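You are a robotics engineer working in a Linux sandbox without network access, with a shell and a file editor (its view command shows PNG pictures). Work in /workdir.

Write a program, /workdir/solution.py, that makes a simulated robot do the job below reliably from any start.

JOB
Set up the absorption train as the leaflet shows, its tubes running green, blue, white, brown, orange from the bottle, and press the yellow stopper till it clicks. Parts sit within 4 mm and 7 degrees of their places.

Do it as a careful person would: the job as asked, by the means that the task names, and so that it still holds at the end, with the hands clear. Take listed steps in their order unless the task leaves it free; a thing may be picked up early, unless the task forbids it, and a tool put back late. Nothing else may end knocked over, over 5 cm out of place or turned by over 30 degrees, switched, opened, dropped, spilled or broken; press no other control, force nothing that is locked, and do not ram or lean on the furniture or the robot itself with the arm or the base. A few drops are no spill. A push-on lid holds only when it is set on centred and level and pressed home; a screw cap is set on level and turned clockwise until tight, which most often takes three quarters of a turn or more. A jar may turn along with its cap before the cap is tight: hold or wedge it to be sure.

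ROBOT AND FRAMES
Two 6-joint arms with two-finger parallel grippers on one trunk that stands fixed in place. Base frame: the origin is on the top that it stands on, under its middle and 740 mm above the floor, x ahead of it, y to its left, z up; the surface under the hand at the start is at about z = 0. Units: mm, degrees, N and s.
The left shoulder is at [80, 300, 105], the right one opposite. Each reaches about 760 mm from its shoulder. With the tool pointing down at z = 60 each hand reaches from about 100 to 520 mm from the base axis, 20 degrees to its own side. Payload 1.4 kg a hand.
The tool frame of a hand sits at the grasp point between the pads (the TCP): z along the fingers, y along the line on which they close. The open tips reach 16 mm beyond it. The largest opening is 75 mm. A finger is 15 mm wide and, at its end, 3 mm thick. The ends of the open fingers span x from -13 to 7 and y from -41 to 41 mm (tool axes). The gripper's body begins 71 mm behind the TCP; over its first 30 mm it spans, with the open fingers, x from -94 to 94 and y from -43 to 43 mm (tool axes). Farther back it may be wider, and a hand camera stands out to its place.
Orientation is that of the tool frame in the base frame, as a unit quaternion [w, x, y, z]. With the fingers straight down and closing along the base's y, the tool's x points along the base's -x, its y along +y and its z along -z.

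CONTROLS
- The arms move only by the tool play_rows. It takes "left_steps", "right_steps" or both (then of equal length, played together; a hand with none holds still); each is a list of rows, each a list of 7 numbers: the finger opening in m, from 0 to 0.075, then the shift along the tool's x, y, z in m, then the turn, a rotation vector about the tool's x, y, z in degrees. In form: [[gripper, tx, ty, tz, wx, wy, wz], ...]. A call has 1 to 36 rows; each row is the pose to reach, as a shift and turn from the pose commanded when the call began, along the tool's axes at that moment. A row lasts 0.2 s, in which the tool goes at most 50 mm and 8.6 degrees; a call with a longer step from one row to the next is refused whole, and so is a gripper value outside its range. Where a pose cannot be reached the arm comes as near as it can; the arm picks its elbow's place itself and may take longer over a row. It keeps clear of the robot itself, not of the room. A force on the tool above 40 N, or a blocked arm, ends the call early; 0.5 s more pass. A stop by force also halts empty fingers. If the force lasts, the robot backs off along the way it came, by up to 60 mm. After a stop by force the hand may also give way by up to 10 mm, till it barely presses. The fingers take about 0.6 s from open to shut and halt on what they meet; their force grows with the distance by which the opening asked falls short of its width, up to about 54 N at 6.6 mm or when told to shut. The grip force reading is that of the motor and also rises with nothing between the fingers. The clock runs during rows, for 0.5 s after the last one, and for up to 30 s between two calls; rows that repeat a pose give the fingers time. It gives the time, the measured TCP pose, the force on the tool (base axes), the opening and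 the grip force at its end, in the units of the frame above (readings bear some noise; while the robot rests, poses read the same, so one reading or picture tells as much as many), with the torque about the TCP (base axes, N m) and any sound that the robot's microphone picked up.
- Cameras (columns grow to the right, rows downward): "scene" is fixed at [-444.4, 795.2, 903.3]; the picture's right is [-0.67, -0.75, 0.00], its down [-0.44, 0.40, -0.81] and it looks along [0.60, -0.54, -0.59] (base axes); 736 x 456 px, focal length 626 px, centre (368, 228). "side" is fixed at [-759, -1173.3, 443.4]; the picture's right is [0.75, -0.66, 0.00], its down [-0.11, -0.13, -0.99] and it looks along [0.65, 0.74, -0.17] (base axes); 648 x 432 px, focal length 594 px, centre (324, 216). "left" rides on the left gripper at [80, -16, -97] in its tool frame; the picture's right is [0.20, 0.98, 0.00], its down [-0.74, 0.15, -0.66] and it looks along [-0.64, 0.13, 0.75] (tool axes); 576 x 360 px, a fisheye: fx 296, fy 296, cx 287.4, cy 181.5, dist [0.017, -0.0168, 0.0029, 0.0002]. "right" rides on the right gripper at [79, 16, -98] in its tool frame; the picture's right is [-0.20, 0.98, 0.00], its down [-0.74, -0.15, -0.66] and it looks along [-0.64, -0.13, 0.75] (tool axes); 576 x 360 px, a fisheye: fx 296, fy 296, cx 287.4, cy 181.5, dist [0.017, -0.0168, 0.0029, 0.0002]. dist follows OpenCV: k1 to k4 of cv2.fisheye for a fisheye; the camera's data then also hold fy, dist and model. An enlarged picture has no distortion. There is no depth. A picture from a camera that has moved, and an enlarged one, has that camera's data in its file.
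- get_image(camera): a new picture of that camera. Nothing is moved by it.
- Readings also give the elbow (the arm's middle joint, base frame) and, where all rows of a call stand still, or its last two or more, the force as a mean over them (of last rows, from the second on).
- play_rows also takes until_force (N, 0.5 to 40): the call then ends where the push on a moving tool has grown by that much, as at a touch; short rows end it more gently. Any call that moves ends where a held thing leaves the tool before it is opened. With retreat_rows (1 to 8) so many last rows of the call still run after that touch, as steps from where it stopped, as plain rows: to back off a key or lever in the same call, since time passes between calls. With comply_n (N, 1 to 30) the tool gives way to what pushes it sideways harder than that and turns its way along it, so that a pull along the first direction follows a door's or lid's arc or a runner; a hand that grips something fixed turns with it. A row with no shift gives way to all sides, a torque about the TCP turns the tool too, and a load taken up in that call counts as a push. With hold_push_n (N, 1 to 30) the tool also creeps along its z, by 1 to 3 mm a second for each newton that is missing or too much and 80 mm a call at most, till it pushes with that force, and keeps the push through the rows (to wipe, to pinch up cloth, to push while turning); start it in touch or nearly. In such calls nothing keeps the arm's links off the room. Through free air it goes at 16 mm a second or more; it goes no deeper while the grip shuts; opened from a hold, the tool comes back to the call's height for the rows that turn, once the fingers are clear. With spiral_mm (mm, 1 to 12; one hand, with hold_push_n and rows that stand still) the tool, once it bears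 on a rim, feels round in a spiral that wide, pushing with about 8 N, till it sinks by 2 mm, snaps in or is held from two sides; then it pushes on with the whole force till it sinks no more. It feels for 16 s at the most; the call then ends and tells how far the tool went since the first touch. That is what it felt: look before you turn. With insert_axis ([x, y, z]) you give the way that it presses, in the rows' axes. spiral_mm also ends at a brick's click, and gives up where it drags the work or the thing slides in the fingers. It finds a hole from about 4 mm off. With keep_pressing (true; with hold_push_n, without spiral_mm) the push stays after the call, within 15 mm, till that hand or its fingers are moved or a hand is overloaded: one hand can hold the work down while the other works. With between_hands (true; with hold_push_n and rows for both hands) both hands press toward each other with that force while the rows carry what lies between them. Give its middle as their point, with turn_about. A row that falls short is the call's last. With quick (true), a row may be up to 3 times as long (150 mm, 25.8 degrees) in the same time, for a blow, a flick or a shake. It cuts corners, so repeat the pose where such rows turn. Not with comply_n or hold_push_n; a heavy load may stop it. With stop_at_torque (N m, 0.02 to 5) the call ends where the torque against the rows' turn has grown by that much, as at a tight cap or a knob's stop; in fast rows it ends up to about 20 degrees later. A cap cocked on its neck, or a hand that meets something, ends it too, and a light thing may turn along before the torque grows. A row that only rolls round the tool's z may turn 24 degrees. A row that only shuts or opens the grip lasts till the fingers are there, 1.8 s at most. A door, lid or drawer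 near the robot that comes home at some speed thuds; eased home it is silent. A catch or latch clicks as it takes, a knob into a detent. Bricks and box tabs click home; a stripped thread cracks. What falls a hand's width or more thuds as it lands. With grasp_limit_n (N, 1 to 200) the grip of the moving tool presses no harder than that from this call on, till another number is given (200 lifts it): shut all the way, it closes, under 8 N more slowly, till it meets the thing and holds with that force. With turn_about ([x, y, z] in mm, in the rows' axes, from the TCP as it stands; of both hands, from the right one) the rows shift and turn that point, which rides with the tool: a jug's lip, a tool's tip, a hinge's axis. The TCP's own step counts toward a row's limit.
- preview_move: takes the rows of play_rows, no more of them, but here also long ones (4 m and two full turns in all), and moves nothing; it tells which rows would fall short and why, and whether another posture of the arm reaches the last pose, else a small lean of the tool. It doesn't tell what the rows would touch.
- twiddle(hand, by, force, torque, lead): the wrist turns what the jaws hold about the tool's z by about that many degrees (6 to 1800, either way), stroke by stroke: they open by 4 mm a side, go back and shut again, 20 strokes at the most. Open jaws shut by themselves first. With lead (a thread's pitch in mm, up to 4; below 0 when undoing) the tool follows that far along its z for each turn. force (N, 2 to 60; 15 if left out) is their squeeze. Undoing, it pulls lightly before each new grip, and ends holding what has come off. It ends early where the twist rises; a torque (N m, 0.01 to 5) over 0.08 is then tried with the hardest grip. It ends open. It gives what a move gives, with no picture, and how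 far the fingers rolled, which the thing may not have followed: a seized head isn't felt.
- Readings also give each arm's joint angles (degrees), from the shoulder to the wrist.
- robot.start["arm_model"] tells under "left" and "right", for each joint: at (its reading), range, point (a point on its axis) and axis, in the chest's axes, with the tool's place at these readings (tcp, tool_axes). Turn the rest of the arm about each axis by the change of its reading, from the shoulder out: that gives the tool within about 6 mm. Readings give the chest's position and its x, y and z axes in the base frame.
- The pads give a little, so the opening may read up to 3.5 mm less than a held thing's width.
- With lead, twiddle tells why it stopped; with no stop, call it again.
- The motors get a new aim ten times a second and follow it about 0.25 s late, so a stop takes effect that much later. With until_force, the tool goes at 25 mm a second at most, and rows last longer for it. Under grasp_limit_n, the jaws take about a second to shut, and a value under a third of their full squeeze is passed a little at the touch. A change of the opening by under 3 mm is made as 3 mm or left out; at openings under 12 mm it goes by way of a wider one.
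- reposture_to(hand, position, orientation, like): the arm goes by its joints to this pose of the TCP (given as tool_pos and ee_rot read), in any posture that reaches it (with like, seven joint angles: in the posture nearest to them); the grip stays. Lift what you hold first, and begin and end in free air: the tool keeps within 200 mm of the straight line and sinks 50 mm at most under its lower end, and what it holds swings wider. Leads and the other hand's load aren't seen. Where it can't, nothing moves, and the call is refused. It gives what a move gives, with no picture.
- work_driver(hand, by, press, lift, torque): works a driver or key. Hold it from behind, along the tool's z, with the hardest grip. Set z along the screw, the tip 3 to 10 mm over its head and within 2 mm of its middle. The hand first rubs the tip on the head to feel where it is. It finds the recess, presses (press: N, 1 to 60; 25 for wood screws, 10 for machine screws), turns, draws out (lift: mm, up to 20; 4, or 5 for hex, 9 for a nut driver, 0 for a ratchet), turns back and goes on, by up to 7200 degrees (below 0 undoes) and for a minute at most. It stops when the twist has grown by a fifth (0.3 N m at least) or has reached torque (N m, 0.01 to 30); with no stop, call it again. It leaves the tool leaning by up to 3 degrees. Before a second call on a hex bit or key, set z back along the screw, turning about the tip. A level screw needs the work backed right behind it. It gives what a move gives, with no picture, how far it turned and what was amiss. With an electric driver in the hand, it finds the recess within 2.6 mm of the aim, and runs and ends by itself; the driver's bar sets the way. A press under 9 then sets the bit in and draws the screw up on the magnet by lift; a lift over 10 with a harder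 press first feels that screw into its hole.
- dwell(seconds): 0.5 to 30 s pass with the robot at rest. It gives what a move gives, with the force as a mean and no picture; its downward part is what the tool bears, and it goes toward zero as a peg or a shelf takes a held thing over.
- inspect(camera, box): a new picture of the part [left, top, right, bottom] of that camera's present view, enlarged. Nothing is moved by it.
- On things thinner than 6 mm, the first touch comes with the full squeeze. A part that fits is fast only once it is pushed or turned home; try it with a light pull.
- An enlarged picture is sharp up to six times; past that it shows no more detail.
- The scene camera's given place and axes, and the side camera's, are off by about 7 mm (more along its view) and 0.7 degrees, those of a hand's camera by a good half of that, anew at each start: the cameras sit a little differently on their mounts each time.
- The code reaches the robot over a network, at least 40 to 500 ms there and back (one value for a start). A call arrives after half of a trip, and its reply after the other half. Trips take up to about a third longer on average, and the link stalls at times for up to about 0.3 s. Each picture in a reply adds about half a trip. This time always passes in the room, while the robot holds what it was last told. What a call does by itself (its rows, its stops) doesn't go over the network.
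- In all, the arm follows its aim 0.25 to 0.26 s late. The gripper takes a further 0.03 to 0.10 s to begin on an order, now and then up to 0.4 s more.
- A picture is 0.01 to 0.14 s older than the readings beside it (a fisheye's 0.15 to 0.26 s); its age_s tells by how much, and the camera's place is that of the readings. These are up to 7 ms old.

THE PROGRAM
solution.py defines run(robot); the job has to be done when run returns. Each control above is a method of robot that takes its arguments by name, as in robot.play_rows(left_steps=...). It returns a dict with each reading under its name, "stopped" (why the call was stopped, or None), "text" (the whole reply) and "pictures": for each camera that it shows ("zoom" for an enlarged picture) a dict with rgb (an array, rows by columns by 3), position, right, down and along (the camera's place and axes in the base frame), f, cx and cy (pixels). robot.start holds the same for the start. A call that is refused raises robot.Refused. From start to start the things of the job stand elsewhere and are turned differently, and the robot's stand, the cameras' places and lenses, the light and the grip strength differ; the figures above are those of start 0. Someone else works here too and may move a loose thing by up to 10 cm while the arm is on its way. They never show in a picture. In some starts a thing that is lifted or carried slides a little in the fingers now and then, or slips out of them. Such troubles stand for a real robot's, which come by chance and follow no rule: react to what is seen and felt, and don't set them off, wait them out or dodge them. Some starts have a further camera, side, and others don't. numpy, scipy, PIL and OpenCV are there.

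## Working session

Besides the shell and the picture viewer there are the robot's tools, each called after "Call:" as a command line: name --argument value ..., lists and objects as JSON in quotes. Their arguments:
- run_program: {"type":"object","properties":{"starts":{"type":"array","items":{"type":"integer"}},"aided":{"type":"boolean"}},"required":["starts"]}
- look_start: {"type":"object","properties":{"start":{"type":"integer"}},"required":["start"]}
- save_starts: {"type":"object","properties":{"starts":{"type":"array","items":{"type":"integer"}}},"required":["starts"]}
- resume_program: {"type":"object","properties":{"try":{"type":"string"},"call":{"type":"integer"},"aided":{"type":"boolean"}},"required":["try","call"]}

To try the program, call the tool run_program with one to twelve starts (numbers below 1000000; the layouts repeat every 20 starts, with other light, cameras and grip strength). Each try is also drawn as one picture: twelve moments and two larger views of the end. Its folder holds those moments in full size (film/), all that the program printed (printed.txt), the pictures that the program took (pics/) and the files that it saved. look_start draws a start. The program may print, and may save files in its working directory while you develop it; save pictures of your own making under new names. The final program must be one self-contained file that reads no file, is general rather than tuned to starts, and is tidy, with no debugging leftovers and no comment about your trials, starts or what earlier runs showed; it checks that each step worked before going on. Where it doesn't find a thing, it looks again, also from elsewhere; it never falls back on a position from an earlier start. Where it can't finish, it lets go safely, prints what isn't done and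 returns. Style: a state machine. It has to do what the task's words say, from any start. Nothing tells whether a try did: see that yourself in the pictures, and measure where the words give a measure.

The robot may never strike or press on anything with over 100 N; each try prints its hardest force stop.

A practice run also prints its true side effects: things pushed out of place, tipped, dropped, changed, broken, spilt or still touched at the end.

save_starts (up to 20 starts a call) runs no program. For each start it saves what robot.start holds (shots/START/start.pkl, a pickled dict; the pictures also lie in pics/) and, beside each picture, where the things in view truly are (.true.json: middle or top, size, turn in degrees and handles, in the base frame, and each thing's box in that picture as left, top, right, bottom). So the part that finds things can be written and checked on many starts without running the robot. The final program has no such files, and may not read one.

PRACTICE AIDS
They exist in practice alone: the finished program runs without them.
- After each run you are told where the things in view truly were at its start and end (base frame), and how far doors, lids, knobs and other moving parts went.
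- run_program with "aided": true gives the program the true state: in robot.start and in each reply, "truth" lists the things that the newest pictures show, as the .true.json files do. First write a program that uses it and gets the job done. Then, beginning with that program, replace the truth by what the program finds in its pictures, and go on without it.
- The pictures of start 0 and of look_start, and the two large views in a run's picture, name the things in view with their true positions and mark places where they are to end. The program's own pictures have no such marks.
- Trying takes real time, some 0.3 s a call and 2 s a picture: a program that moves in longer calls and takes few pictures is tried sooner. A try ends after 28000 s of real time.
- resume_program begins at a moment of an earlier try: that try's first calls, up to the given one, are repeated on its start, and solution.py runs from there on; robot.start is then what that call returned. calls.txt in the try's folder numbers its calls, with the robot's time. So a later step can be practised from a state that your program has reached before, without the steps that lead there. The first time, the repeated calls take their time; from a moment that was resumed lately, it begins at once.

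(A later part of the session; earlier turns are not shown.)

Call:
run_program --starts '[8,5,17,3]' --aided true

```text
start 8: the program ran to its end; ended at 146 s after 81 calls; force stops 0; side effects: none; picture: runs/051_start8/film.png
truly, at the start (base frame, mm): absorption rack middle [213.0, -35.0, 41.0], turned -86.0 degrees; two-necked bottle middle [186.0, 289.0, 64.0], turned -91.0 degrees; green absorption tube middle [305.0, 240.0, 63.0], turned -89.0 degrees; blue absorption tube middle [301.0, 378.0, 63.0], turned -88.0 degrees; white absorption tube middle [307.0, 194.0, 63.0], turned -88.0 degrees; brown absorption tube middle [303.0, 332.0, 63.0], turned -88.0 degrees; orange absorption tube middle [302.0, 286.0, 63.0], turned -88.0 degrees; glass bridge middle [170.0, -302.0, 30.0], turned -90.0 degrees; glass bridge middle [170.0, -418.0, 30.0], turned -90.0 degrees; glass bridge middle [230.0, -302.0, 30.0], turned -90.0 degrees; glass bridge middle [230.0, -418.0, 30.0], turned -90.0 degrees; glass bridge middle [290.0, -302.0, 30.0], turned -90.0 degrees; guard tube middle [350.0, -410.0, 49.0], turned -90.0 degrees; dropping funnel middle [350.0, -310.0, 57.0], turned -90.0 degrees; funnel stopper middle [290.0, -418.0, 21.0], turned 90.0 degrees; absorption tube tray middle [253.0, 285.0, 27.0], turned -88.0 degrees
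truly, at the end (base frame, mm): absorption rack middle [213.0, -35.0, 41.0], turned -86.0 degrees; two-necked bottle middle [204.0, 90.0, 77.0], turned -86.0 degrees; green absorption tube middle [305.0, 240.0, 63.0], turned -89.0 degrees; blue absorption tube middle [301.0, 378.0, 63.0], turned -88.0 degrees; white absorption tube middle [307.0, 194.0, 63.0], turned -88.0 degrees; brown absorption tube middle [303.0, 332.0, 63.0], turned -88.0 degrees; orange absorption tube middle [302.0, 286.0, 63.0], turned -88.0 degrees; glass bridge middle [170.0, -302.0, 30.0], turned -90.0 degrees; glass bridge middle [170.0, -418.0, 30.0], turned -90.0 degrees; glass bridge middle [230.0, -302.0, 30.0], turned -90.0 degrees; glass bridge middle [230.0, -418.0, 30.0], turned -90.0 degrees; glass bridge middle [290.0, -302.0, 30.0], turned -90.0 degrees; guard tube middle [350.0, -410.0, 49.0], turned -90.0 degrees; dropping funnel middle [350.0, -310.0, 57.0], turned -90.0 degrees; funnel stopper middle [290.0, -418.0, 21.0], turned 90.0 degrees; bridge tray middle [255.0, -360.0, 9.0], turned -90.0 degrees
[81] real 16.230687876

start 5: the program ran to its end; ended at 112 s after 72 calls; force stops 0; side effects: none; picture: runs/051_start5/film.png
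truly, at the start (base frame, mm): absorption rack middle [252.0, 16.0, 41.0], turned -92.0 degrees; two-necked bottle middle [231.0, 332.0, 64.0], turned -90.0 degrees; green absorption tube middle [352.0, 286.0, 63.0], turned -90.0 degrees; blue absorption tube middle [353.0, 424.0, 63.0], turned -90.0 degrees; white absorption tube middle [352.0, 240.0, 63.0], turned -90.0 degrees; brown absorption tube middle [353.0, 377.0, 63.0], turned -90.0 degrees; orange absorption tube middle [352.0, 332.0, 63.0], turned -90.0 degrees; glass bridge middle [220.0, -252.0, 30.0], turned -90.0 degrees; glass bridge middle [220.0, -368.0, 30.0], turned -90.0 degrees; glass bridge middle [280.0, -252.0, 30.0], turned -90.0 degrees; glass bridge middle [280.0, -368.0, 30.0], turned -90.0 degrees; glass bridge middle [340.0, -252.0, 30.0], turned -90.0 degrees; guard tube middle [400.0, -360.0, 49.0], turned -90.0 degrees; dropping funnel middle [400.0, -260.0, 57.0], turned -90.0 degrees; funnel stopper middle [340.0, -368.0, 21.0], turned 90.0 degrees; absorption tube tray middle [301.0, 332.0, 27.0], turned -90.0 degrees
truly, at the end (base frame, mm): absorption rack middle [252.0, 16.0, 41.0], turned -92.0 degrees; two-necked bottle middle [257.0, 140.0, 77.0], turned -93.0 degrees; green absorption tube middle [352.0, 286.0, 63.0], turned -90.0 degrees; blue absorption tube middle [353.0, 424.0, 63.0], turned -90.0 degrees; white absorption tube middle [352.0, 240.0, 63.0], turned -90.0 degrees; brown absorption tube middle [353.0, 377.0, 63.0], turned -90.0 degrees; orange absorption tube middle [352.0, 332.0, 63.0], turned -90.0 degrees; glass bridge middle [220.0, -252.0, 30.0], turned -90.0 degrees; glass bridge middle [220.0, -368.0, 30.0], turned -90.0 degrees; glass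 bridge middle [280.0, -252.0, 30.0], turned -90.0 degrees; glass bridge middle [280.0, -368.0, 30.0], turned -90.0 degrees; glass bridge middle [340.0, -252.0, 30.0], turned -90.0 degrees; guard tube middle [400.0, -360.0, 49.0], turned -90.0 degrees; dropping funnel middle [400.0, -260.0, 57.0], turned -90.0 degrees; funnel stopper middle [340.0, -368.0, 21.0], turned 90.0 degrees; absorption tube tray middle [301.0, 332.0, 27.0], turned -90.0 degrees
[72] real 13.629011945

start 17: the program ran to its end; ended at 119 s after 81 calls; force stops 0; side effects: none; picture: runs/051_start17/film.png
truly, at the start (base frame, mm): absorption rack middle [264.0, 3.0, 41.0], turned -86.0 degrees; two-necked bottle middle [217.0, 336.0, 64.0], turned -93.0 degrees; green absorption tube middle [336.0, 283.0, 63.0], turned -92.0 degrees; blue absorption tube middle [342.0, 422.0, 63.0], turned -93.0 degrees; white absorption tube middle [334.0, 237.0, 63.0], turned -93.0 degrees; brown absorption tube middle [340.0, 376.0, 63.0], turned -93.0 degrees; orange absorption tube middle [338.0, 331.0, 63.0], turned -93.0 degrees; glass bridge middle [220.0, -252.0, 30.0], turned -90.0 degrees; glass bridge middle [220.0, -368.0, 30.0], turned -90.0 degrees; glass bridge middle [280.0, -252.0, 30.0], turned -90.0 degrees; glass bridge middle [280.0, -368.0, 30.0], turned -90.0 degrees; glass bridge middle [340.0, -252.0, 30.0], turned -90.0 degrees; guard tube middle [400.0, -360.0, 49.0], turned -90.0 degrees; dropping funnel middle [400.0, -260.0, 57.0], turned -90.0 degrees; funnel stopper middle [340.0, -368.0, 21.0], turned 90.0 degrees; absorption tube tray middle [287.0, 333.0, 27.0], turned -93.0 degrees
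truly, at the end (base frame, mm): absorption rack middle [264.0, 3.0, 41.0], turned -86.0 degrees; two-necked bottle middle [255.0, 128.0, 77.0], turned -86.0 degrees; green absorption tube middle [336.0, 283.0, 63.0], turned -92.0 degrees; blue absorption tube middle [342.0, 422.0, 63.0], turned -93.0 degrees; white absorption tube middle [334.0, 237.0, 63.0], turned -93.0 degrees; brown absorption tube middle [340.0, 376.0, 63.0], turned -93.0 degrees; orange absorption tube middle [338.0, 331.0, 63.0], turned -93.0 degrees; glass bridge middle [220.0, -252.0, 30.0], turned -90.0 degrees; glass bridge middle [220.0, -368.0, 30.0], turned -90.0 degrees; glass bridge middle [280.0, -252.0, 30.0], turned -90.0 degrees; glass bridge middle [280.0, -368.0, 30.0], turned -90.0 degrees; glass bridge middle [340.0, -252.0, 30.0], turned -90.0 degrees; guard tube middle [400.0, -360.0, 49.0], turned -90.0 degrees; dropping funnel middle [400.0, -260.0, 57.0], turned -90.0 degrees; funnel stopper middle [340.0, -368.0, 21.0], turned 90.0 degrees; absorption tube tray middle [287.0, 333.0, 27.0], turned -93.0 degrees
[81] real 12.823736775

start 3: the program ran to its end; ended at 126 s after 73 calls; force stops 0; side effects: none; picture: runs/051_start3/film.png
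truly, at the start (base frame, mm): absorption rack middle [269.0, 64.0, 41.0], turned -93.0 degrees; two-necked bottle middle [223.0, 401.0, 64.0], turned -94.0 degrees; green absorption tube middle [340.0, 346.0, 63.0], turned -94.0 degrees; blue absorption tube middle [350.0, 484.0, 63.0], turned -94.0 degrees; white absorption tube middle [337.0, 302.0, 63.0], turned -94.0 degrees; brown absorption tube middle [347.0, 437.0, 63.0], turned -94.0 degrees; orange absorption tube middle [343.0, 392.0, 63.0], turned -94.0 degrees; glass bridge middle [220.0, -202.0, 30.0], turned -90.0 degrees; glass bridge middle [220.0, -318.0, 30.0], turned -90.0 degrees; glass bridge middle [280.0, -202.0, 30.0], turned -90.0 degrees; glass bridge middle [280.0, -318.0, 30.0], turned -90.0 degrees; glass bridge middle [340.0, -202.0, 30.0], turned -90.0 degrees; guard tube middle [400.0, -310.0, 49.0], turned -90.0 degrees; dropping funnel middle [400.0, -210.0, 57.0], turned -90.0 degrees; funnel stopper middle [340.0, -318.0, 21.0], turned 90.0 degrees; bridge tray middle [305.0, -260.0, 9.0], turned -90.0 degrees
truly, at the end (base frame, mm): absorption rack middle [269.0, 64.0, 41.0], turned -93.0 degrees; two-necked bottle middle [275.0, 188.0, 77.0], turned -93.0 degrees; green absorption tube middle [340.0, 346.0, 63.0], turned -94.0 degrees; blue absorption tube middle [350.0, 484.0, 63.0], turned -94.0 degrees; white absorption tube middle [337.0, 302.0, 63.0], turned -94.0 degrees; brown absorption tube middle [347.0, 437.0, 63.0], turned -94.0 degrees; orange absorption tube middle [343.0, 392.0, 63.0], turned -94.0 degrees; glass bridge middle [220.0, -202.0, 30.0], turned -90.0 degrees; glass bridge middle [220.0, -318.0, 30.0], turned -90.0 degrees; glass bridge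 middle [280.0, -202.0, 30.0], turned -90.0 degrees; glass bridge middle [280.0, -318.0, 30.0], turned -90.0 degrees; glass bridge middle [340.0, -202.0, 30.0], turned -90.0 degrees; guard tube middle [400.0, -310.0, 49.0], turned -90.0 degrees; dropping funnel middle [400.0, -210.0, 57.0], turned -90.0 degrees; funnel stopper middle [340.0, -318.0, 21.0], turned 90.0 degrees; absorption tube tray middle [292.0, 396.0, 27.0], turned -94.0 degrees
[73] real 12.783086706
```

```bash
cd /workdir && ls src dev tmp | head -120 && wc -l src/*.py && diff -r tmp/src_v7 src
```

```text
dev:
base.py
build.py
dry.py
events.py
exp.py
kin.py
lay.py
load.py
m.py
mont.py
p.py
replay.py
shares.py
sub.py
tail.py
vis.py

src:
a_geometry.py
b_shapes.py
c_vision.py
d_arm.py
e_world.py
f_planning.py
g_motion.py
h_task.py

tmp:
a.png
b.png
b1.py
b2.py
b3.py
b4.py
c1.py
cam2.pkl
cam3.pkl
cand.py
clear.py
d
e1.py
e2.py
e3.py
e4.py
e5.py
ed.py
f1.py
f2.py
f3.py
f4.py
f5.py
f_bak.py
hid.py
m1.py
m2.py
m3.py
m4.py
m5.py
m6.py
m7.py
m8.py
m9.py
p1.py
p2.py
pred_cam.pkl
pv.py
pv2.py
q1.py
q2.py
r1.py
r44.py
r48.py
r51.py
reach.py
s1.txt
s2.txt
scenes0.png
scenes1.png
sol.py
src_v1
src_v2
src_v3
src_v4
src_v5
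src_v6
src_v7
synth.py
synth2.py
synth3.py
synth4.py
t.py
t1.py
true_cam.pkl
v1.py
vp.py
ws.py
  101 src/a_geometry.py
  225 src/b_shapes.py
  146 src/c_vision.py
  134 src/d_arm.py
  169 src/e_world.py
  211 src/f_planning.py
  139 src/g_motion.py
  463 src/h_task.py
 1588 total
diff -r tmp/src_v7/f_planning.py src/f_planning.py
115c115
<     """A way to hold a part: the point held, its width, the spot on the pads, and the hand's directions."""
---
>     """A way to hold a part: the point held, its width, the spot on the pads, and the hand's directions.
117c117,120
<     def __init__(self, point, width, pad, azimuths, tilts, cost=0.0, axis=UP):
---
>     What is held is round about the axis, so the hand may be swung about it, and the part may roll.
>     """
> 
>     def __init__(self, point, width, pad, azimuths, tilts, cost=0.0, axis=UP, swing=0.0):
120,121c123,124
<         options = list(itertools.product(azimuths, tilts))
<         self.tools = np.array([shift(*point) @ pointing(*option) @ shift(*-np.array(pad)) for option in options])
---
>         options, held = list(itertools.product(azimuths, tilts)), shift(*point) @ turn(*swing * np.array(axis))
>         self.tools = np.array([held @ pointing(*option) @ shift(*-np.array(pad)) for option in options])
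136c139,140
<     BRIDGE: [Grip((0, 0, 44), 13, (-3, 0, 2), (0, 180), np.arange(35, 61, 1.25), axis=(1, 0, 0))],
---
>     BRIDGE: [Grip((0, 0, 44), 13, (-3, 0, 2), (0, 180), tilts, cost + 0.5 * abs(swing), (1, 0, 0), swing)
>              for tilts, cost in ((np.arange(35, 61, 1.25), 0), (range(15, 35, 4), 8)) for swing in range(-18, 19, 6)],
140a145
> TURNS = {BRIDGE: [(0, 0), (180, 4)], STOPPER: [(0, 0), (-45, 12), (45, 12)]}    # how a part may be seated, at what cost
175,176c180,181
<     for arm, grip, half_turns in itertools.product(world.arms, GRIPS[part.shape], (0, 1)[:1 + (part.shape is BRIDGE)]):
<         flip = turn(z=180 * half_turns)
---
>     for arm, grip, (turned, cost) in itertools.product(world.arms, GRIPS[part.shape], TURNS.get(part.shape, [(0, 0)])):
>         flip = turn(z=turned)
186c191
<             costs = grip.costs[near] + np.interp(rooms, (0, 3, 9), (9, 3, 0)) + 4 * half_turns + 2 * (arm is not usual)
---
>             costs = cost + grip.costs[near] + np.interp(rooms, (0, 3, 9), (9, 3, 0)) + 2 * (arm is not usual)
190,191c195,196
<             options += [(Grasp(arm, grip, grip.tools[i], flip, cost), tools[i])
<                         for i, room, cost in zip(near, rooms, costs) if room > 0 and cost < np.inf]
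---
>             options += [(Grasp(arm, grip, grip.tools[i], flip, total), tools[i])
>                         for i, room, total in zip(near, rooms, costs) if room > 0 and total < np.inf]
```

```bash
cd /workdir && cat src/a_geometry.py src/b_shapes.py src/c_vision.py
```

```text
"""Set up the absorption train as the leaflet shows.

The arms' readings are some millimetres and degrees off, so all fine work is
done by sight.  Edge models of the kit are fitted to the hand cameras'
pictures, and one Kalman filter holds the places of all things together with
the errors of both arms.  A state machine takes the parts one by one:
look, grasp, carry, align, insert, release, check.

Units are mm, degrees and N.  Poses are 4 x 4 matrices.
"""
import contextlib
import enum
import functools
import itertools

import cv2
import numpy as np
from numpy.linalg import inv, norm
from scipy.linalg import block_diag
from scipy.spatial import ConvexHull, cKDTree
from scipy.spatial.transform import Rotation

RANDOM = np.random.default_rng(0)
UP = np.array([0.0, 0.0, 1.0])


# ----------------------------------------------------------------- geometry

def pose(rotation, position):
    matrix = np.eye(4)
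    matrix[:3, :3] = Rotation.from_matrix(rotation).as_matrix()
    matrix[:3, 3] = position
    return matrix


def exp(steps):
    """Pose (or poses) from a shift and a rotation vector."""
    steps = np.asarray(steps, float)
    matrix = np.zeros(steps.shape[:-1] + (4, 4))
    matrix[..., :3, :3] = Rotation.from_rotvec(steps[..., 3:], degrees=True).as_matrix()
    matrix[..., :3, 3] = steps[..., :3]
    matrix[..., 3, 3] = 1
    return matrix


def log(matrix):
    turned = Rotation.from_matrix(matrix[..., :3, :3]).as_rotvec(degrees=True)
    return np.concatenate([matrix[..., :3, 3], turned], axis=-1)


def shift(x=0.0, y=0.0, z=0.0):
    return exp([x, y, z, 0, 0, 0])


def turn(x=0.0, y=0.0, z=0.0):
    return exp([0, 0, 0, x, y, z])


def rotate(matrix, vectors):
    return vectors @ np.swapaxes(matrix[..., :3, :3], -1, -2)


def apply(matrix, points):
    return rotate(matrix, points) + matrix[..., None, :3, 3]


def unit(vectors):
    return vectors / (norm(vectors, axis=-1, keepdims=True) + 1e-9)


def angle(a, b):
    return np.degrees(np.arccos(np.clip(unit(a) @ unit(b), -1, 1)))


def heading(vector):
    return np.degrees(np.arctan2(vector[1], vector[0]))


def difference(a, b):
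    """Shift and turn, in base axes, that take the pose a to the pose b."""
    return np.r_[b[:3, 3] - a[:3, 3], log(b @ inv(a))[3:]]


def displaced(matrix, step):
    """The pose moved by a shift and a turn in base axes."""
    return pose(exp(step)[:3, :3] @ matrix[:3, :3], matrix[:3, 3] + step[:3])


def between(a, b, stride, swing, ease=0):
    """Poses on the straight way from a to b, without a; ease more of them make the ends gentle."""
    step = log(inv(a) @ b)
    count = int(max(norm(step[:3]) / stride, norm(step[3:]) / swing)) + 1
    done = (np.arange(1, count + ease + 1)[:, None] - np.arange(ease + 1)).clip(0, count)
    return a @ exp(done.mean(1, keepdims=True) / count * step)


def pointing(azimuth, tilt):
    """The tool leaning from straight down toward an azimuth, its fingers closing level."""
    return turn(z=azimuth) @ turn(y=180 - tilt)


# ------------------------------------------------------- models of the things

# What grows across an edge toward its inner side, as weights of red, green and blue.
ANY = (0.0, 0.0, 0.0)
LIGHT = (0.58, 0.58, 0.58)
DARK = (-0.58, -0.58, -0.58)
RED = (0.8, -0.5, -0.3)

ROUND = 32
PITCH = 50.0            # from slot to slot in the rack, and from plug to plug on a bridge
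NECK = 19.0             # from the middle of a tube or the bottle to either socket
HEIGHT = 120.0          # of a tube and of the bottle
PLUG = 12.0             # how far a plug goes into a socket
RACK_FLOOR, RACK_TOP = 17.0, 81.0
RACK_LEDGE = 34.0       # height of the lower guide plate over the floor of the rack
TRAY_FLOOR, STAND_TOP, CUP_TOP = 4.0, 53.5, 17.0
STAND_SLOTS = [shift(46.0 * i, 0, TRAY_FLOOR) for i in range(-2, 3)]
BRIDGE_CUPS = [(58, -85), (58, -25), (-58, -85), (-58, -25), (-58, 35)]
GUARD_CUP, FUNNEL_CUP, STOPPER_CUP = (50, 95), (-50, 95), (58, 35)


def circle(radius, z, x=0.0, y=0.0):
    around = np.arange(ROUND) * 2 * np.pi / ROUND
    return np.c_[x + radius * np.cos(around), y + radius * np.sin(around), np.full(ROUND, z)]


def rectangle(length, width, z, x=0.0, y=0.0):
    corners = np.array([(-1, -1, 0), (1, -1, 0), (1, 1, 0), (-1, 1, 0)])
    return corners * (length / 2, width / 2, 0) + (x, y, z)


class Piece:
    """A convex solid.  With a cue its outline is an edge to look for, except between seam points."""

    def __init__(self, points, cue=None, seams=None, hides=True):
        self.points = np.asarray(points, float)
        self.cue, self.hides = cue, hides
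        self.seams = np.zeros(len(self.points), int) if seams is None else seams
        self.centre = (self.points.max(0) + self.points.min(0)) / 2
        self.radius = norm(self.points - self.centre, axis=1).max()
        self.planes = np.unique(ConvexHull(self.points).equations.round(3), axis=0)

    def outline(self, eye):
        """The outline seen from the eye, counter-clockwise, as starts and ends of segments."""
        along = unit(self.centre - eye)
        right = unit(np.cross(along, (0.013, 0.021, 1)))
        seen = (self.points - eye) @ np.c_[right, np.cross(right, along), along]
        if seen[:, 2].min() < 5:
            return np.zeros((0, 3)), np.zeros((0, 3))
        first = cv2.convexHull(np.float32(1000 * seen[:, :2] / seen[:, 2:]), returnPoints=False)[:, 0]
        second = np.roll(first, -1)
        real = (self.seams[first] == 0) | (self.seams[first] != self.seams[second])
        return self.points[first[real]], self.points[second[real]]

    def blocks(self, eye, points):
        """For each point, whether the piece lies between it and the eye."""
        height = self.planes[:, :3] @ eye + self.planes[:, 3] + 0.1
        rate = (points - eye) @ self.planes[:, :3].T
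        crossing = -height / np.where(np.abs(rate) < 1e-9, 1e-9, rate)
        enters = np.where(rate < 0, crossing, 0).max(1)
        leaves = np.where(rate >= 0, crossing, 1).min(1)
        return enters < np.minimum(leaves, 0.997)


def lathe(profile, cue=None, x=0.0, y=0.0, place=np.eye(4), seams=(), hides=True):
    """A convex turned solid from (height, radius) pairs; seams are rings that show no edge."""
    points = np.vstack([circle(radius, z, x, y) for z, radius in profile])
    marks = np.repeat([i + 1 if i in seams else 0 for i in range(len(profile))], ROUND)
    return Piece(apply(place, points), cue, marks, hides)


def block(length, width, low, high, cue=None, x=0.0, y=0.0, corner=0.0, bevel=0.0, hides=True):
    """A box with rounded upright corners and bevelled top and bottom."""
    layers = [(low, bevel), (low + 0.3 * bevel, 0.3 * bevel), (low + bevel, 0),
              (high - bevel, 0), (high - 0.3 * bevel, 0.3 * bevel), (high, bevel)]
    points = [circle(corner - inset, z, cx, cy)[::2] for z, inset in layers
              for cx, cy, _ in rectangle(length - 2 * corner, width - 2 * corner, 0, x, y)]
    points = np.unique(np.vstack(points).round(3), axis=0)
    return Piece(points[ConvexHull(points).vertices], cue, hides=hides)


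def cover(pieces, gap):
    """Points that cover the surfaces of the pieces, about a gap apart."""
    found = []
    for piece in pieces:
        for corners in piece.points[ConvexHull(piece.points).simplices]:
            n = int(1.5 * norm(corners - np.roll(corners, 1, 0), axis=1).max() / gap) + 1
            i, j = np.triu_indices(n + 1)
            found.append(np.c_[i, j - i, n - j] / n @ corners)
    found = np.vstack(found)
    found = found[np.argsort(-norm(found - found.mean(0), axis=1))]
    return found[np.unique(np.floor(found / gap) @ (1, 1e3, 1e6), return_index=True)[1]]


class Shape:
    """Convex pieces, and closed level lines (with their cues) that show from above."""

    def __init__(self, pieces, lines=()):
        self.pieces, self.lines = list(pieces), list(lines)

    def __add__(self, other):
        return Shape(self.pieces + other.pieces, self.lines + other.lines)

    def edges(self, eye, spacing):
        """Rows of point, direction and cue along the edges, an angle of spacing (rad) apart."""
        runs = [(*piece.outline(eye), piece.cue) for piece in self.pieces if piece.cue]
        runs += [(line, np.roll(line, -1, 0), cue) for line, cue in self.lines if eye[2] > line[0, 2] + 8]
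        rows = [np.zeros((0, 9))]
        for start, end, cue in runs:
            reach = np.r_[0, np.cumsum(norm(unit(end - eye) - unit(start - eye), axis=1))]
            marks = np.arange(spacing / 2, reach[-1], spacing)
            i = np.searchsorted(reach, marks) - 1
            share = (marks - reach[i]) / (reach[i + 1] - reach[i])
            step = end[i] - start[i]
            rows.append(np.c_[start[i] + share[:, None] * step, unit(step), np.tile(cue, (len(i), 1))])
        return np.vstack(rows)

    def skin(self):
        return cover(self.pieces, 5)


def socket(top, y=0.0):
    return Shape([lathe([(top - 14, 10.5), (top, 10.5)], ANY, y=y, seams=[1])],
                 [(circle(10.5, top, y=y), LIGHT), (circle(8.3, top, y=y), DARK)])


def plug(cue, x=0.0):
    return Shape([lathe([(0, 5.45), (3, 6.65), (PLUG, 6.65)], cue, x, seams=[2]),
                  lathe([(PLUG, 9.45), (21.15, 9.45), (22, 8.6)], cue, x)])


def tube_shape():
    limbs = [lathe([(27, 8), (106, 8)], ANY, y=y, seams=[0, 1]) for y in (-NECK, NECK)]
    bend = Piece([point for a in range(0, 181, 30)
                  for point in apply(shift(z=27) @ turn(x=-a), circle(8, 0, y=NECK)[::4])])
    return Shape(limbs + [bend]) + socket(HEIGHT, -NECK) + socket(HEIGHT, NECK)


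def bottle_shape():
    body = block(40.3, 62.4, 0, 86.5, ANY, corner=5.3, bevel=3.3, hides=False)
    filling = block(34, 56, 2.5, 18.6, LIGHT, corner=4, bevel=3)
    necks = [lathe([(92, 8.6), (106, 8.6)], ANY, y=y, seams=[0, 1], hides=False) for y in (-NECK, NECK)]
    return Shape([body, filling] + necks) + socket(HEIGHT, -NECK) + socket(HEIGHT, NECK)


def bridge_shape():
    sleeve = lathe([(-15, 6.45), (15, 6.45)], RED, place=shift(z=44.1) @ turn(y=90))
    legs = [Piece(np.vstack([circle(4, 34, x), circle(4, 40, x), circle(4, 48, 0.7 * x)]))
            for x in (-PITCH / 2, PITCH / 2)]
    legs += [lathe([(22, 4), (34, 4)], ANY, x, seams=[0, 1]) for x in (-PITCH / 2, PITCH / 2)]
    return Shape([sleeve] + legs) + plug(RED, -PITCH / 2) + plug(RED, PITCH / 2)


def funnel_shape():
    bulb = lathe([(40, 4), (62, 17), (78.7, 17), (88, 10.7)], ANY, seams=[0, 3])
    cock = lathe([(-13.3, 4.1), (13.3, 4.1)], ANY, place=shift(z=33) @ turn(y=90))
    return Shape([bulb, cock, lathe([(22, 4), (40, 4)])]) + plug(DARK) + socket(104)


def guard_shape():
    return Shape([lathe([(22, 5.6), (30, 8.8), (70, 8.8), (76, 4.1)], ANY, seams=[0]),
                  lathe([(76, 3.4), (88, 3.4)], ANY, seams=[0])]) + plug(DARK)


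def stopper_shape():
    return Shape([lathe([(22, 8), (30.2, 8), (31, 7.2)], ANY, seams=[0])]) + plug(ANY)


def rack_shape():
    holes = [rectangle(41.2, 63.4, RACK_TOP, -2.5 * PITCH)]
    holes += [rectangle(17, 55, RACK_TOP, (i - 1.5) * PITCH) for i in range(5)]
    return Shape([block(315.8, 79.8, RACK_FLOOR, RACK_TOP), block(324, 100, 0, 15, DARK, corner=2, bevel=1.5)],
                 [(hole, DARK) for hole in holes] + [(rectangle(315.8, 79.8, RACK_TOP), LIGHT)])


def stand_shape():
    holes = [(rectangle(18.3, 56.5, STAND_TOP, slot[0, 3]), ANY) for slot in STAND_SLOTS]
    return Shape([block(225, 80, TRAY_FLOOR, STAND_TOP),
                  block(250.4, 260.6, 0, 9, DARK, y=-50, corner=12, bevel=2, hides=False)],
                 holes + [(rectangle(225.4, 80.4, STAND_TOP), ANY)])


def tray_shape():
    spots = [(x + side * PITCH / 2, y) for x, y in BRIDGE_CUPS for side in (-1, 1)]
    spots += [GUARD_CUP, FUNNEL_CUP, STOPPER_CUP]
    cups = [lathe([(TRAY_FLOOR, 11), (CUP_TOP, 11)], DARK, x, y, seams=[1]) for x, y in spots]
    return Shape(cups + [block(250, 260, 0, 9, DARK, corner=12, bevel=2, hides=False)])


TUBE, BOTTLE, BRIDGE = tube_shape(), bottle_shape(), bridge_shape()
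FUNNEL, GUARD, STOPPER = funnel_shape(), guard_shape(), stopper_shape()
RACK, STAND, TRAY = rack_shape(), stand_shape(), tray_shape()
SOFT = (TUBE, BRIDGE)   # these are gripped by their rubber, and look a few per cent thinner while held

# A finger as (x, thickness, z) in tool axes, from its tip back.
FINGER = [[(6, 2.8, 15), (-6.1, 2.8, 15), (6.1, 6.3, -5), (-23, 6.3, -5)],
          [(6.1, 6.3, -5), (-23, 6.3, -5), (9, 24, -62), (-62, 10, -62)]]
HAND_BODY = [block(70, 96, -95, -71, x=-10), lathe([(-200, 33), (-92, 33)]), block(80, 70, -215, -135, x=-45)]


class Fingers(Shape):
    """A hand at a given opening.  The fingertips' edges tie its camera to the tool."""

    def __init__(self, opening):
        self.half = opening / 2
        super().__init__(Piece([(x, side * (self.half + y), z) for x, thick, z in part for y in (0, thick)])
                         for part in FINGER for side in (-1, 1))

    def edges(self, eye, spacing):
        corners = np.array([(6.1, 6.3, -5), (6, 2.8, 15), (6, 0, 15), (-6.1, 0, 15), (-31.7, 0.7, -15)])
        rows = []
        for side in (-1, 1):
            line = (corners + (0, self.half, 0)) * (1, side, 1)
            for start, end, count in zip(line, line[1:], (12, 3, 6, 16)):
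                points = start + (np.arange(count)[:, None] + 0.5) / count * (end - start)
                rows.append(np.c_[points, np.tile(np.r_[side * unit(end - start), DARK], (count, 1))])
        return np.vstack(rows)


FINGER_SKIN, BODY_SKIN = cover(Fingers(0).pieces[1::2], 5), cover(HAND_BODY, 14)
CAMERA_SKIN = cover([lathe([(-22, 14), (3, 14)])], 7)
TRUNK_SKIN = cover([lathe([(0, 50), (500, 35)])] + [lathe([(0, 50), (110, 50)], x=60, y=y) for y in (-300, 300)], 10)


# ------------------------------------------------------------------- vision

class Shot:
    """A picture with its camera, and the fitting of edge models to it."""

    def __init__(self, picture):
        self.rgb, self.focal = picture["rgb"], picture["f"]
        self.middle = np.array([picture["cx"], picture["cy"]]) - 0.5
        self.bend = picture["dist"] if picture.get("model") == "fisheye" else None
        self.place = pose(np.c_[picture["right"], picture["down"], picture["along"]], picture["position"])
        self.size = np.array(self.rgb.shape[1::-1])
        image = np.float32(self.rgb)
        self.image = image / (cv2.GaussianBlur(image.mean(2), (0, 0), 10)[..., None] + 30)
        self.sharp = cv2.GaussianBlur(self.image, (0, 0), 0.9)
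        grain = np.median(norm(self.sharp[:, 1:] - self.sharp[:, :-1], axis=2))
        self.faint = max(0.008, 1.3 * grain)
        self.slopes = {}

    def pixels(self, points):
        if self.bend is None:
            return points[..., :2] / np.maximum(points[..., 2:], 1) * self.focal + self.middle
        aside = np.hypot(points[..., :1], points[..., 1:2]) + 1e-6
        off_axis = np.minimum(np.arctan2(aside, points[..., 2:]), 1.5)
        square = off_axis * off_axis
        k1, k2, k3, k4 = map(float, self.bend)
        bent = off_axis * (1 + square * (k1 + square * (k2 + square * (k3 + square * k4))))
        return points[..., :2] * (bent * self.focal / aside) + self.middle

    def inside(self, pixels, margin=3):
        x, y = pixels[..., 0], pixels[..., 1]
        return (x > margin) & (y > margin) & (x < self.size[0] - 1 - margin) & (y < self.size[1] - 1 - margin)

    def project(self, view, edges):
        """Pixels of the edge points and their inward normals, for one view or many."""
        points = apply(view, edges[:, :3])
        pixels = self.pixels(points)
        along = unit(self.pixels(points + 0.3 * rotate(view, edges[:, 3:6])) - pixels)
        return pixels, along[..., ::-1] * (1, -1)

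    @staticmethod
    def response(change, cues):
        """How much a change of colour looks like the expected edge."""
        signed = np.einsum("...c,...c->...", change, cues)
        return np.where(cues.any(-1), signed, np.sqrt(np.einsum("...c,...c->...", change, change)))

    def score(self, views, edges, blur):
        """For each view, how well the edges lie on the picture's at this blur (0 to 1)."""
        if blur not in self.slopes:
            soft = cv2.GaussianBlur(self.image, (0, 0), blur)
            self.slopes[blur] = np.stack(np.gradient(soft, axis=(1, 0)), axis=2) * np.float32(blur ** 0.8)
        cues, scores = np.float32(edges[:, 6:]), []
        for part in np.array_split(views, len(views) * len(edges) // 100000 + 1):
            pixels, normals = self.project(part, edges)
            seen = self.inside(pixels)
            x, y = np.moveaxis(np.int32(pixels * seen[..., None] + 0.5), -1, 0)
            slope, normals = self.slopes[blur][y, x], np.float32(normals)
            across = slope[..., 0, :] * normals[..., :1] + slope[..., 1, :] * normals[..., 1:]
            along = slope[..., 0, :] * normals[..., 1:] - slope[..., 1, :] * normals[..., :1]
            clear = np.maximum(self.response(across, cues) - 1.5 * np.abs(self.response(along, cues)), 0)
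            scores.append((seen * clear / (clear + 2.5 * self.faint)).mean(1))
        return np.concatenate(scores)

    def edges_near(self, pixels, normals, cues, reach):
        """Offsets along each normal to the few strongest edges, and how clear these are (0 to 1)."""
        offsets = np.arange(-reach - 1, reach + 1.01, 0.5)
        grid = np.float32(pixels[:, None] + offsets[:, None] * normals[:, None])
        aside = np.float32(normals[:, None, ::-1] * (1, -1))
        profile = np.mean([cv2.remap(self.sharp, grid + np.float32(k) * aside, None, cv2.INTER_LINEAR,
                                     borderMode=cv2.BORDER_REPLICATE) for k in (-2, -1, 0, 1, 2)], axis=0)
        slope = self.response(profile[:, 2:] - profile[:, :-2], cues[:, None])
        before, here, after = slope[:, :-2], slope[:, 1:-1], slope[:, 2:]
        peaks = np.where((here >= before) & (here > after), np.maximum(here, 0), 0)
        fine = np.clip(0.25 * (before - after) / np.minimum(before - 2 * here + after, -1e-9), -0.25, 0.25)
        best = np.arange(len(pixels))[:, None], np.argsort(-peaks)[:, :2 + int(reach / 6)]
        clearness = np.clip(peaks[best] / self.faint - 0.7, 0, 1) * self.inside(pixels)[:, None]
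        return (offsets[2:-2] + fine)[best], clearness

    def sensitivity(self, views, step, edges):
        """How far each edge point moves along its normal with each part of the step."""
        pixels, normals = self.project(views(step), edges)
        moved = self.pixels(apply(views(step + 0.01 * np.eye(len(step))), edges[:, :3]))
        return pixels, normals, ((moved - pixels) * normals).sum(-1).T / 0.01

    def search(self, views, doubt, edges):
        """The likeliest few steps within the covariance doubt; views turns steps into the model's views."""
        edges = edges[::len(edges) // 110 + 1]
        _, _, slopes = self.sensitivity(views, np.zeros(len(doubt)), edges)
        grip = slopes.T @ slopes / len(edges)
        spreads = np.sqrt(np.abs(np.linalg.eigvals(grip @ doubt)))
        blurs = [blur for blur in (6.0, 3.0) if spreads.max() > 2.2 * blur] + [1.5]
        count = int(np.clip(60 * np.prod(1 + spreads / blurs[0]), 500, 50000))
        steps = 1.2 * RANDOM.normal(size=(count, len(doubt))) @ np.linalg.cholesky(doubt).T
        weight = inv(doubt)

        def merit(tried, blur):
            return self.score(views(tried), edges, blur) - 0.002 * ((tried @ weight) * tried).sum(1)

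        keep = 60 if count > 10000 else 14
        steps = steps[np.argsort(-merit(steps, blurs[0]))[:keep]]
        for blur in blurs:
            for stride in (0.8, 0.5, 0.3):
                spread = np.linalg.cholesky(inv(weight + grip / blur ** 2)) * stride
                tried = steps[:, None] + RANDOM.normal(size=(len(steps), 30, len(doubt))) @ spread.T
                tried[:, 0] = steps
                merits = merit(np.vstack(tried), blur).reshape(len(steps), -1)
                steps = tried[np.arange(len(steps)), merits.argmax(1)]
            steps = steps[np.argsort(-merits.max(1))[:max(8, len(steps) // 2)]]
        distinct = []
        for step in steps:
            if all((step - other) @ grip @ (step - other) > 4 for other in distinct):
                distinct.append(step)
        return distinct[:3]

    def agree(self, views, weight, step, edges, reach, starts):
        """The best of several robust fits, begun round the step, to the edges within reach (px)."""
        pixels, normals, slopes = self.sensitivity(views, step, edges)
        offsets, clearness = self.edges_near(pixels, normals, edges[:, 6:], reach)
        spread = np.linalg.cholesky(inv(weight + slopes.T @ slopes / len(edges) / (0.17 * reach) ** 2))
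        changes = RANDOM.normal(size=(starts, len(step))) @ spread.T * (np.arange(starts) > 0)[:, None]
        for width in np.geomspace(0.3 * reach, 0.7, 8):
            misses = offsets - (changes @ slopes.T)[..., None]
            trusts = clearness / (1 + (misses / width) ** 2) ** 2
            trusts *= 2 * (trusts == trusts.max(-1, keepdims=True))
            information = slopes.T * trusts.sum(-1)[:, None] @ slopes + weight
            pulls = (trusts * offsets).sum(-1) @ slopes - weight @ step
            changes = np.linalg.solve(information, pulls[..., None])[..., 0]
        steps, found = step + changes, (clearness * np.exp(-misses ** 2)).max(-1)
        best = np.argmax(found.sum(1) - 0.5 * ((steps @ weight) * steps).sum(1))
        return steps[best], inv(information[best]), found[best].mean(), found[best].sum()

    def polish(self, views, doubt, step, edges_at):
        """Fit closely.  Gives the step, its covariance, and the share and number of edge points found."""
        for reach, starts in ((self.focal ** 0.7 / 9, 40), (4, 8), (2.5, 1)):
            edges = edges_at(views(step))
            if len(edges) < 12:
                return step, doubt, 0.0, 0
            step, *quality = self.agree(views, inv(doubt), step, edges, reach, starts)
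        return step, *quality

    def colours(self, points):
        """The colours at those of the points (camera axes) that are in the picture."""
        pixels = self.pixels(points)
        x, y = np.int32(pixels[self.inside(pixels)] + 0.5).T
        return self.rgb[y, x]
```

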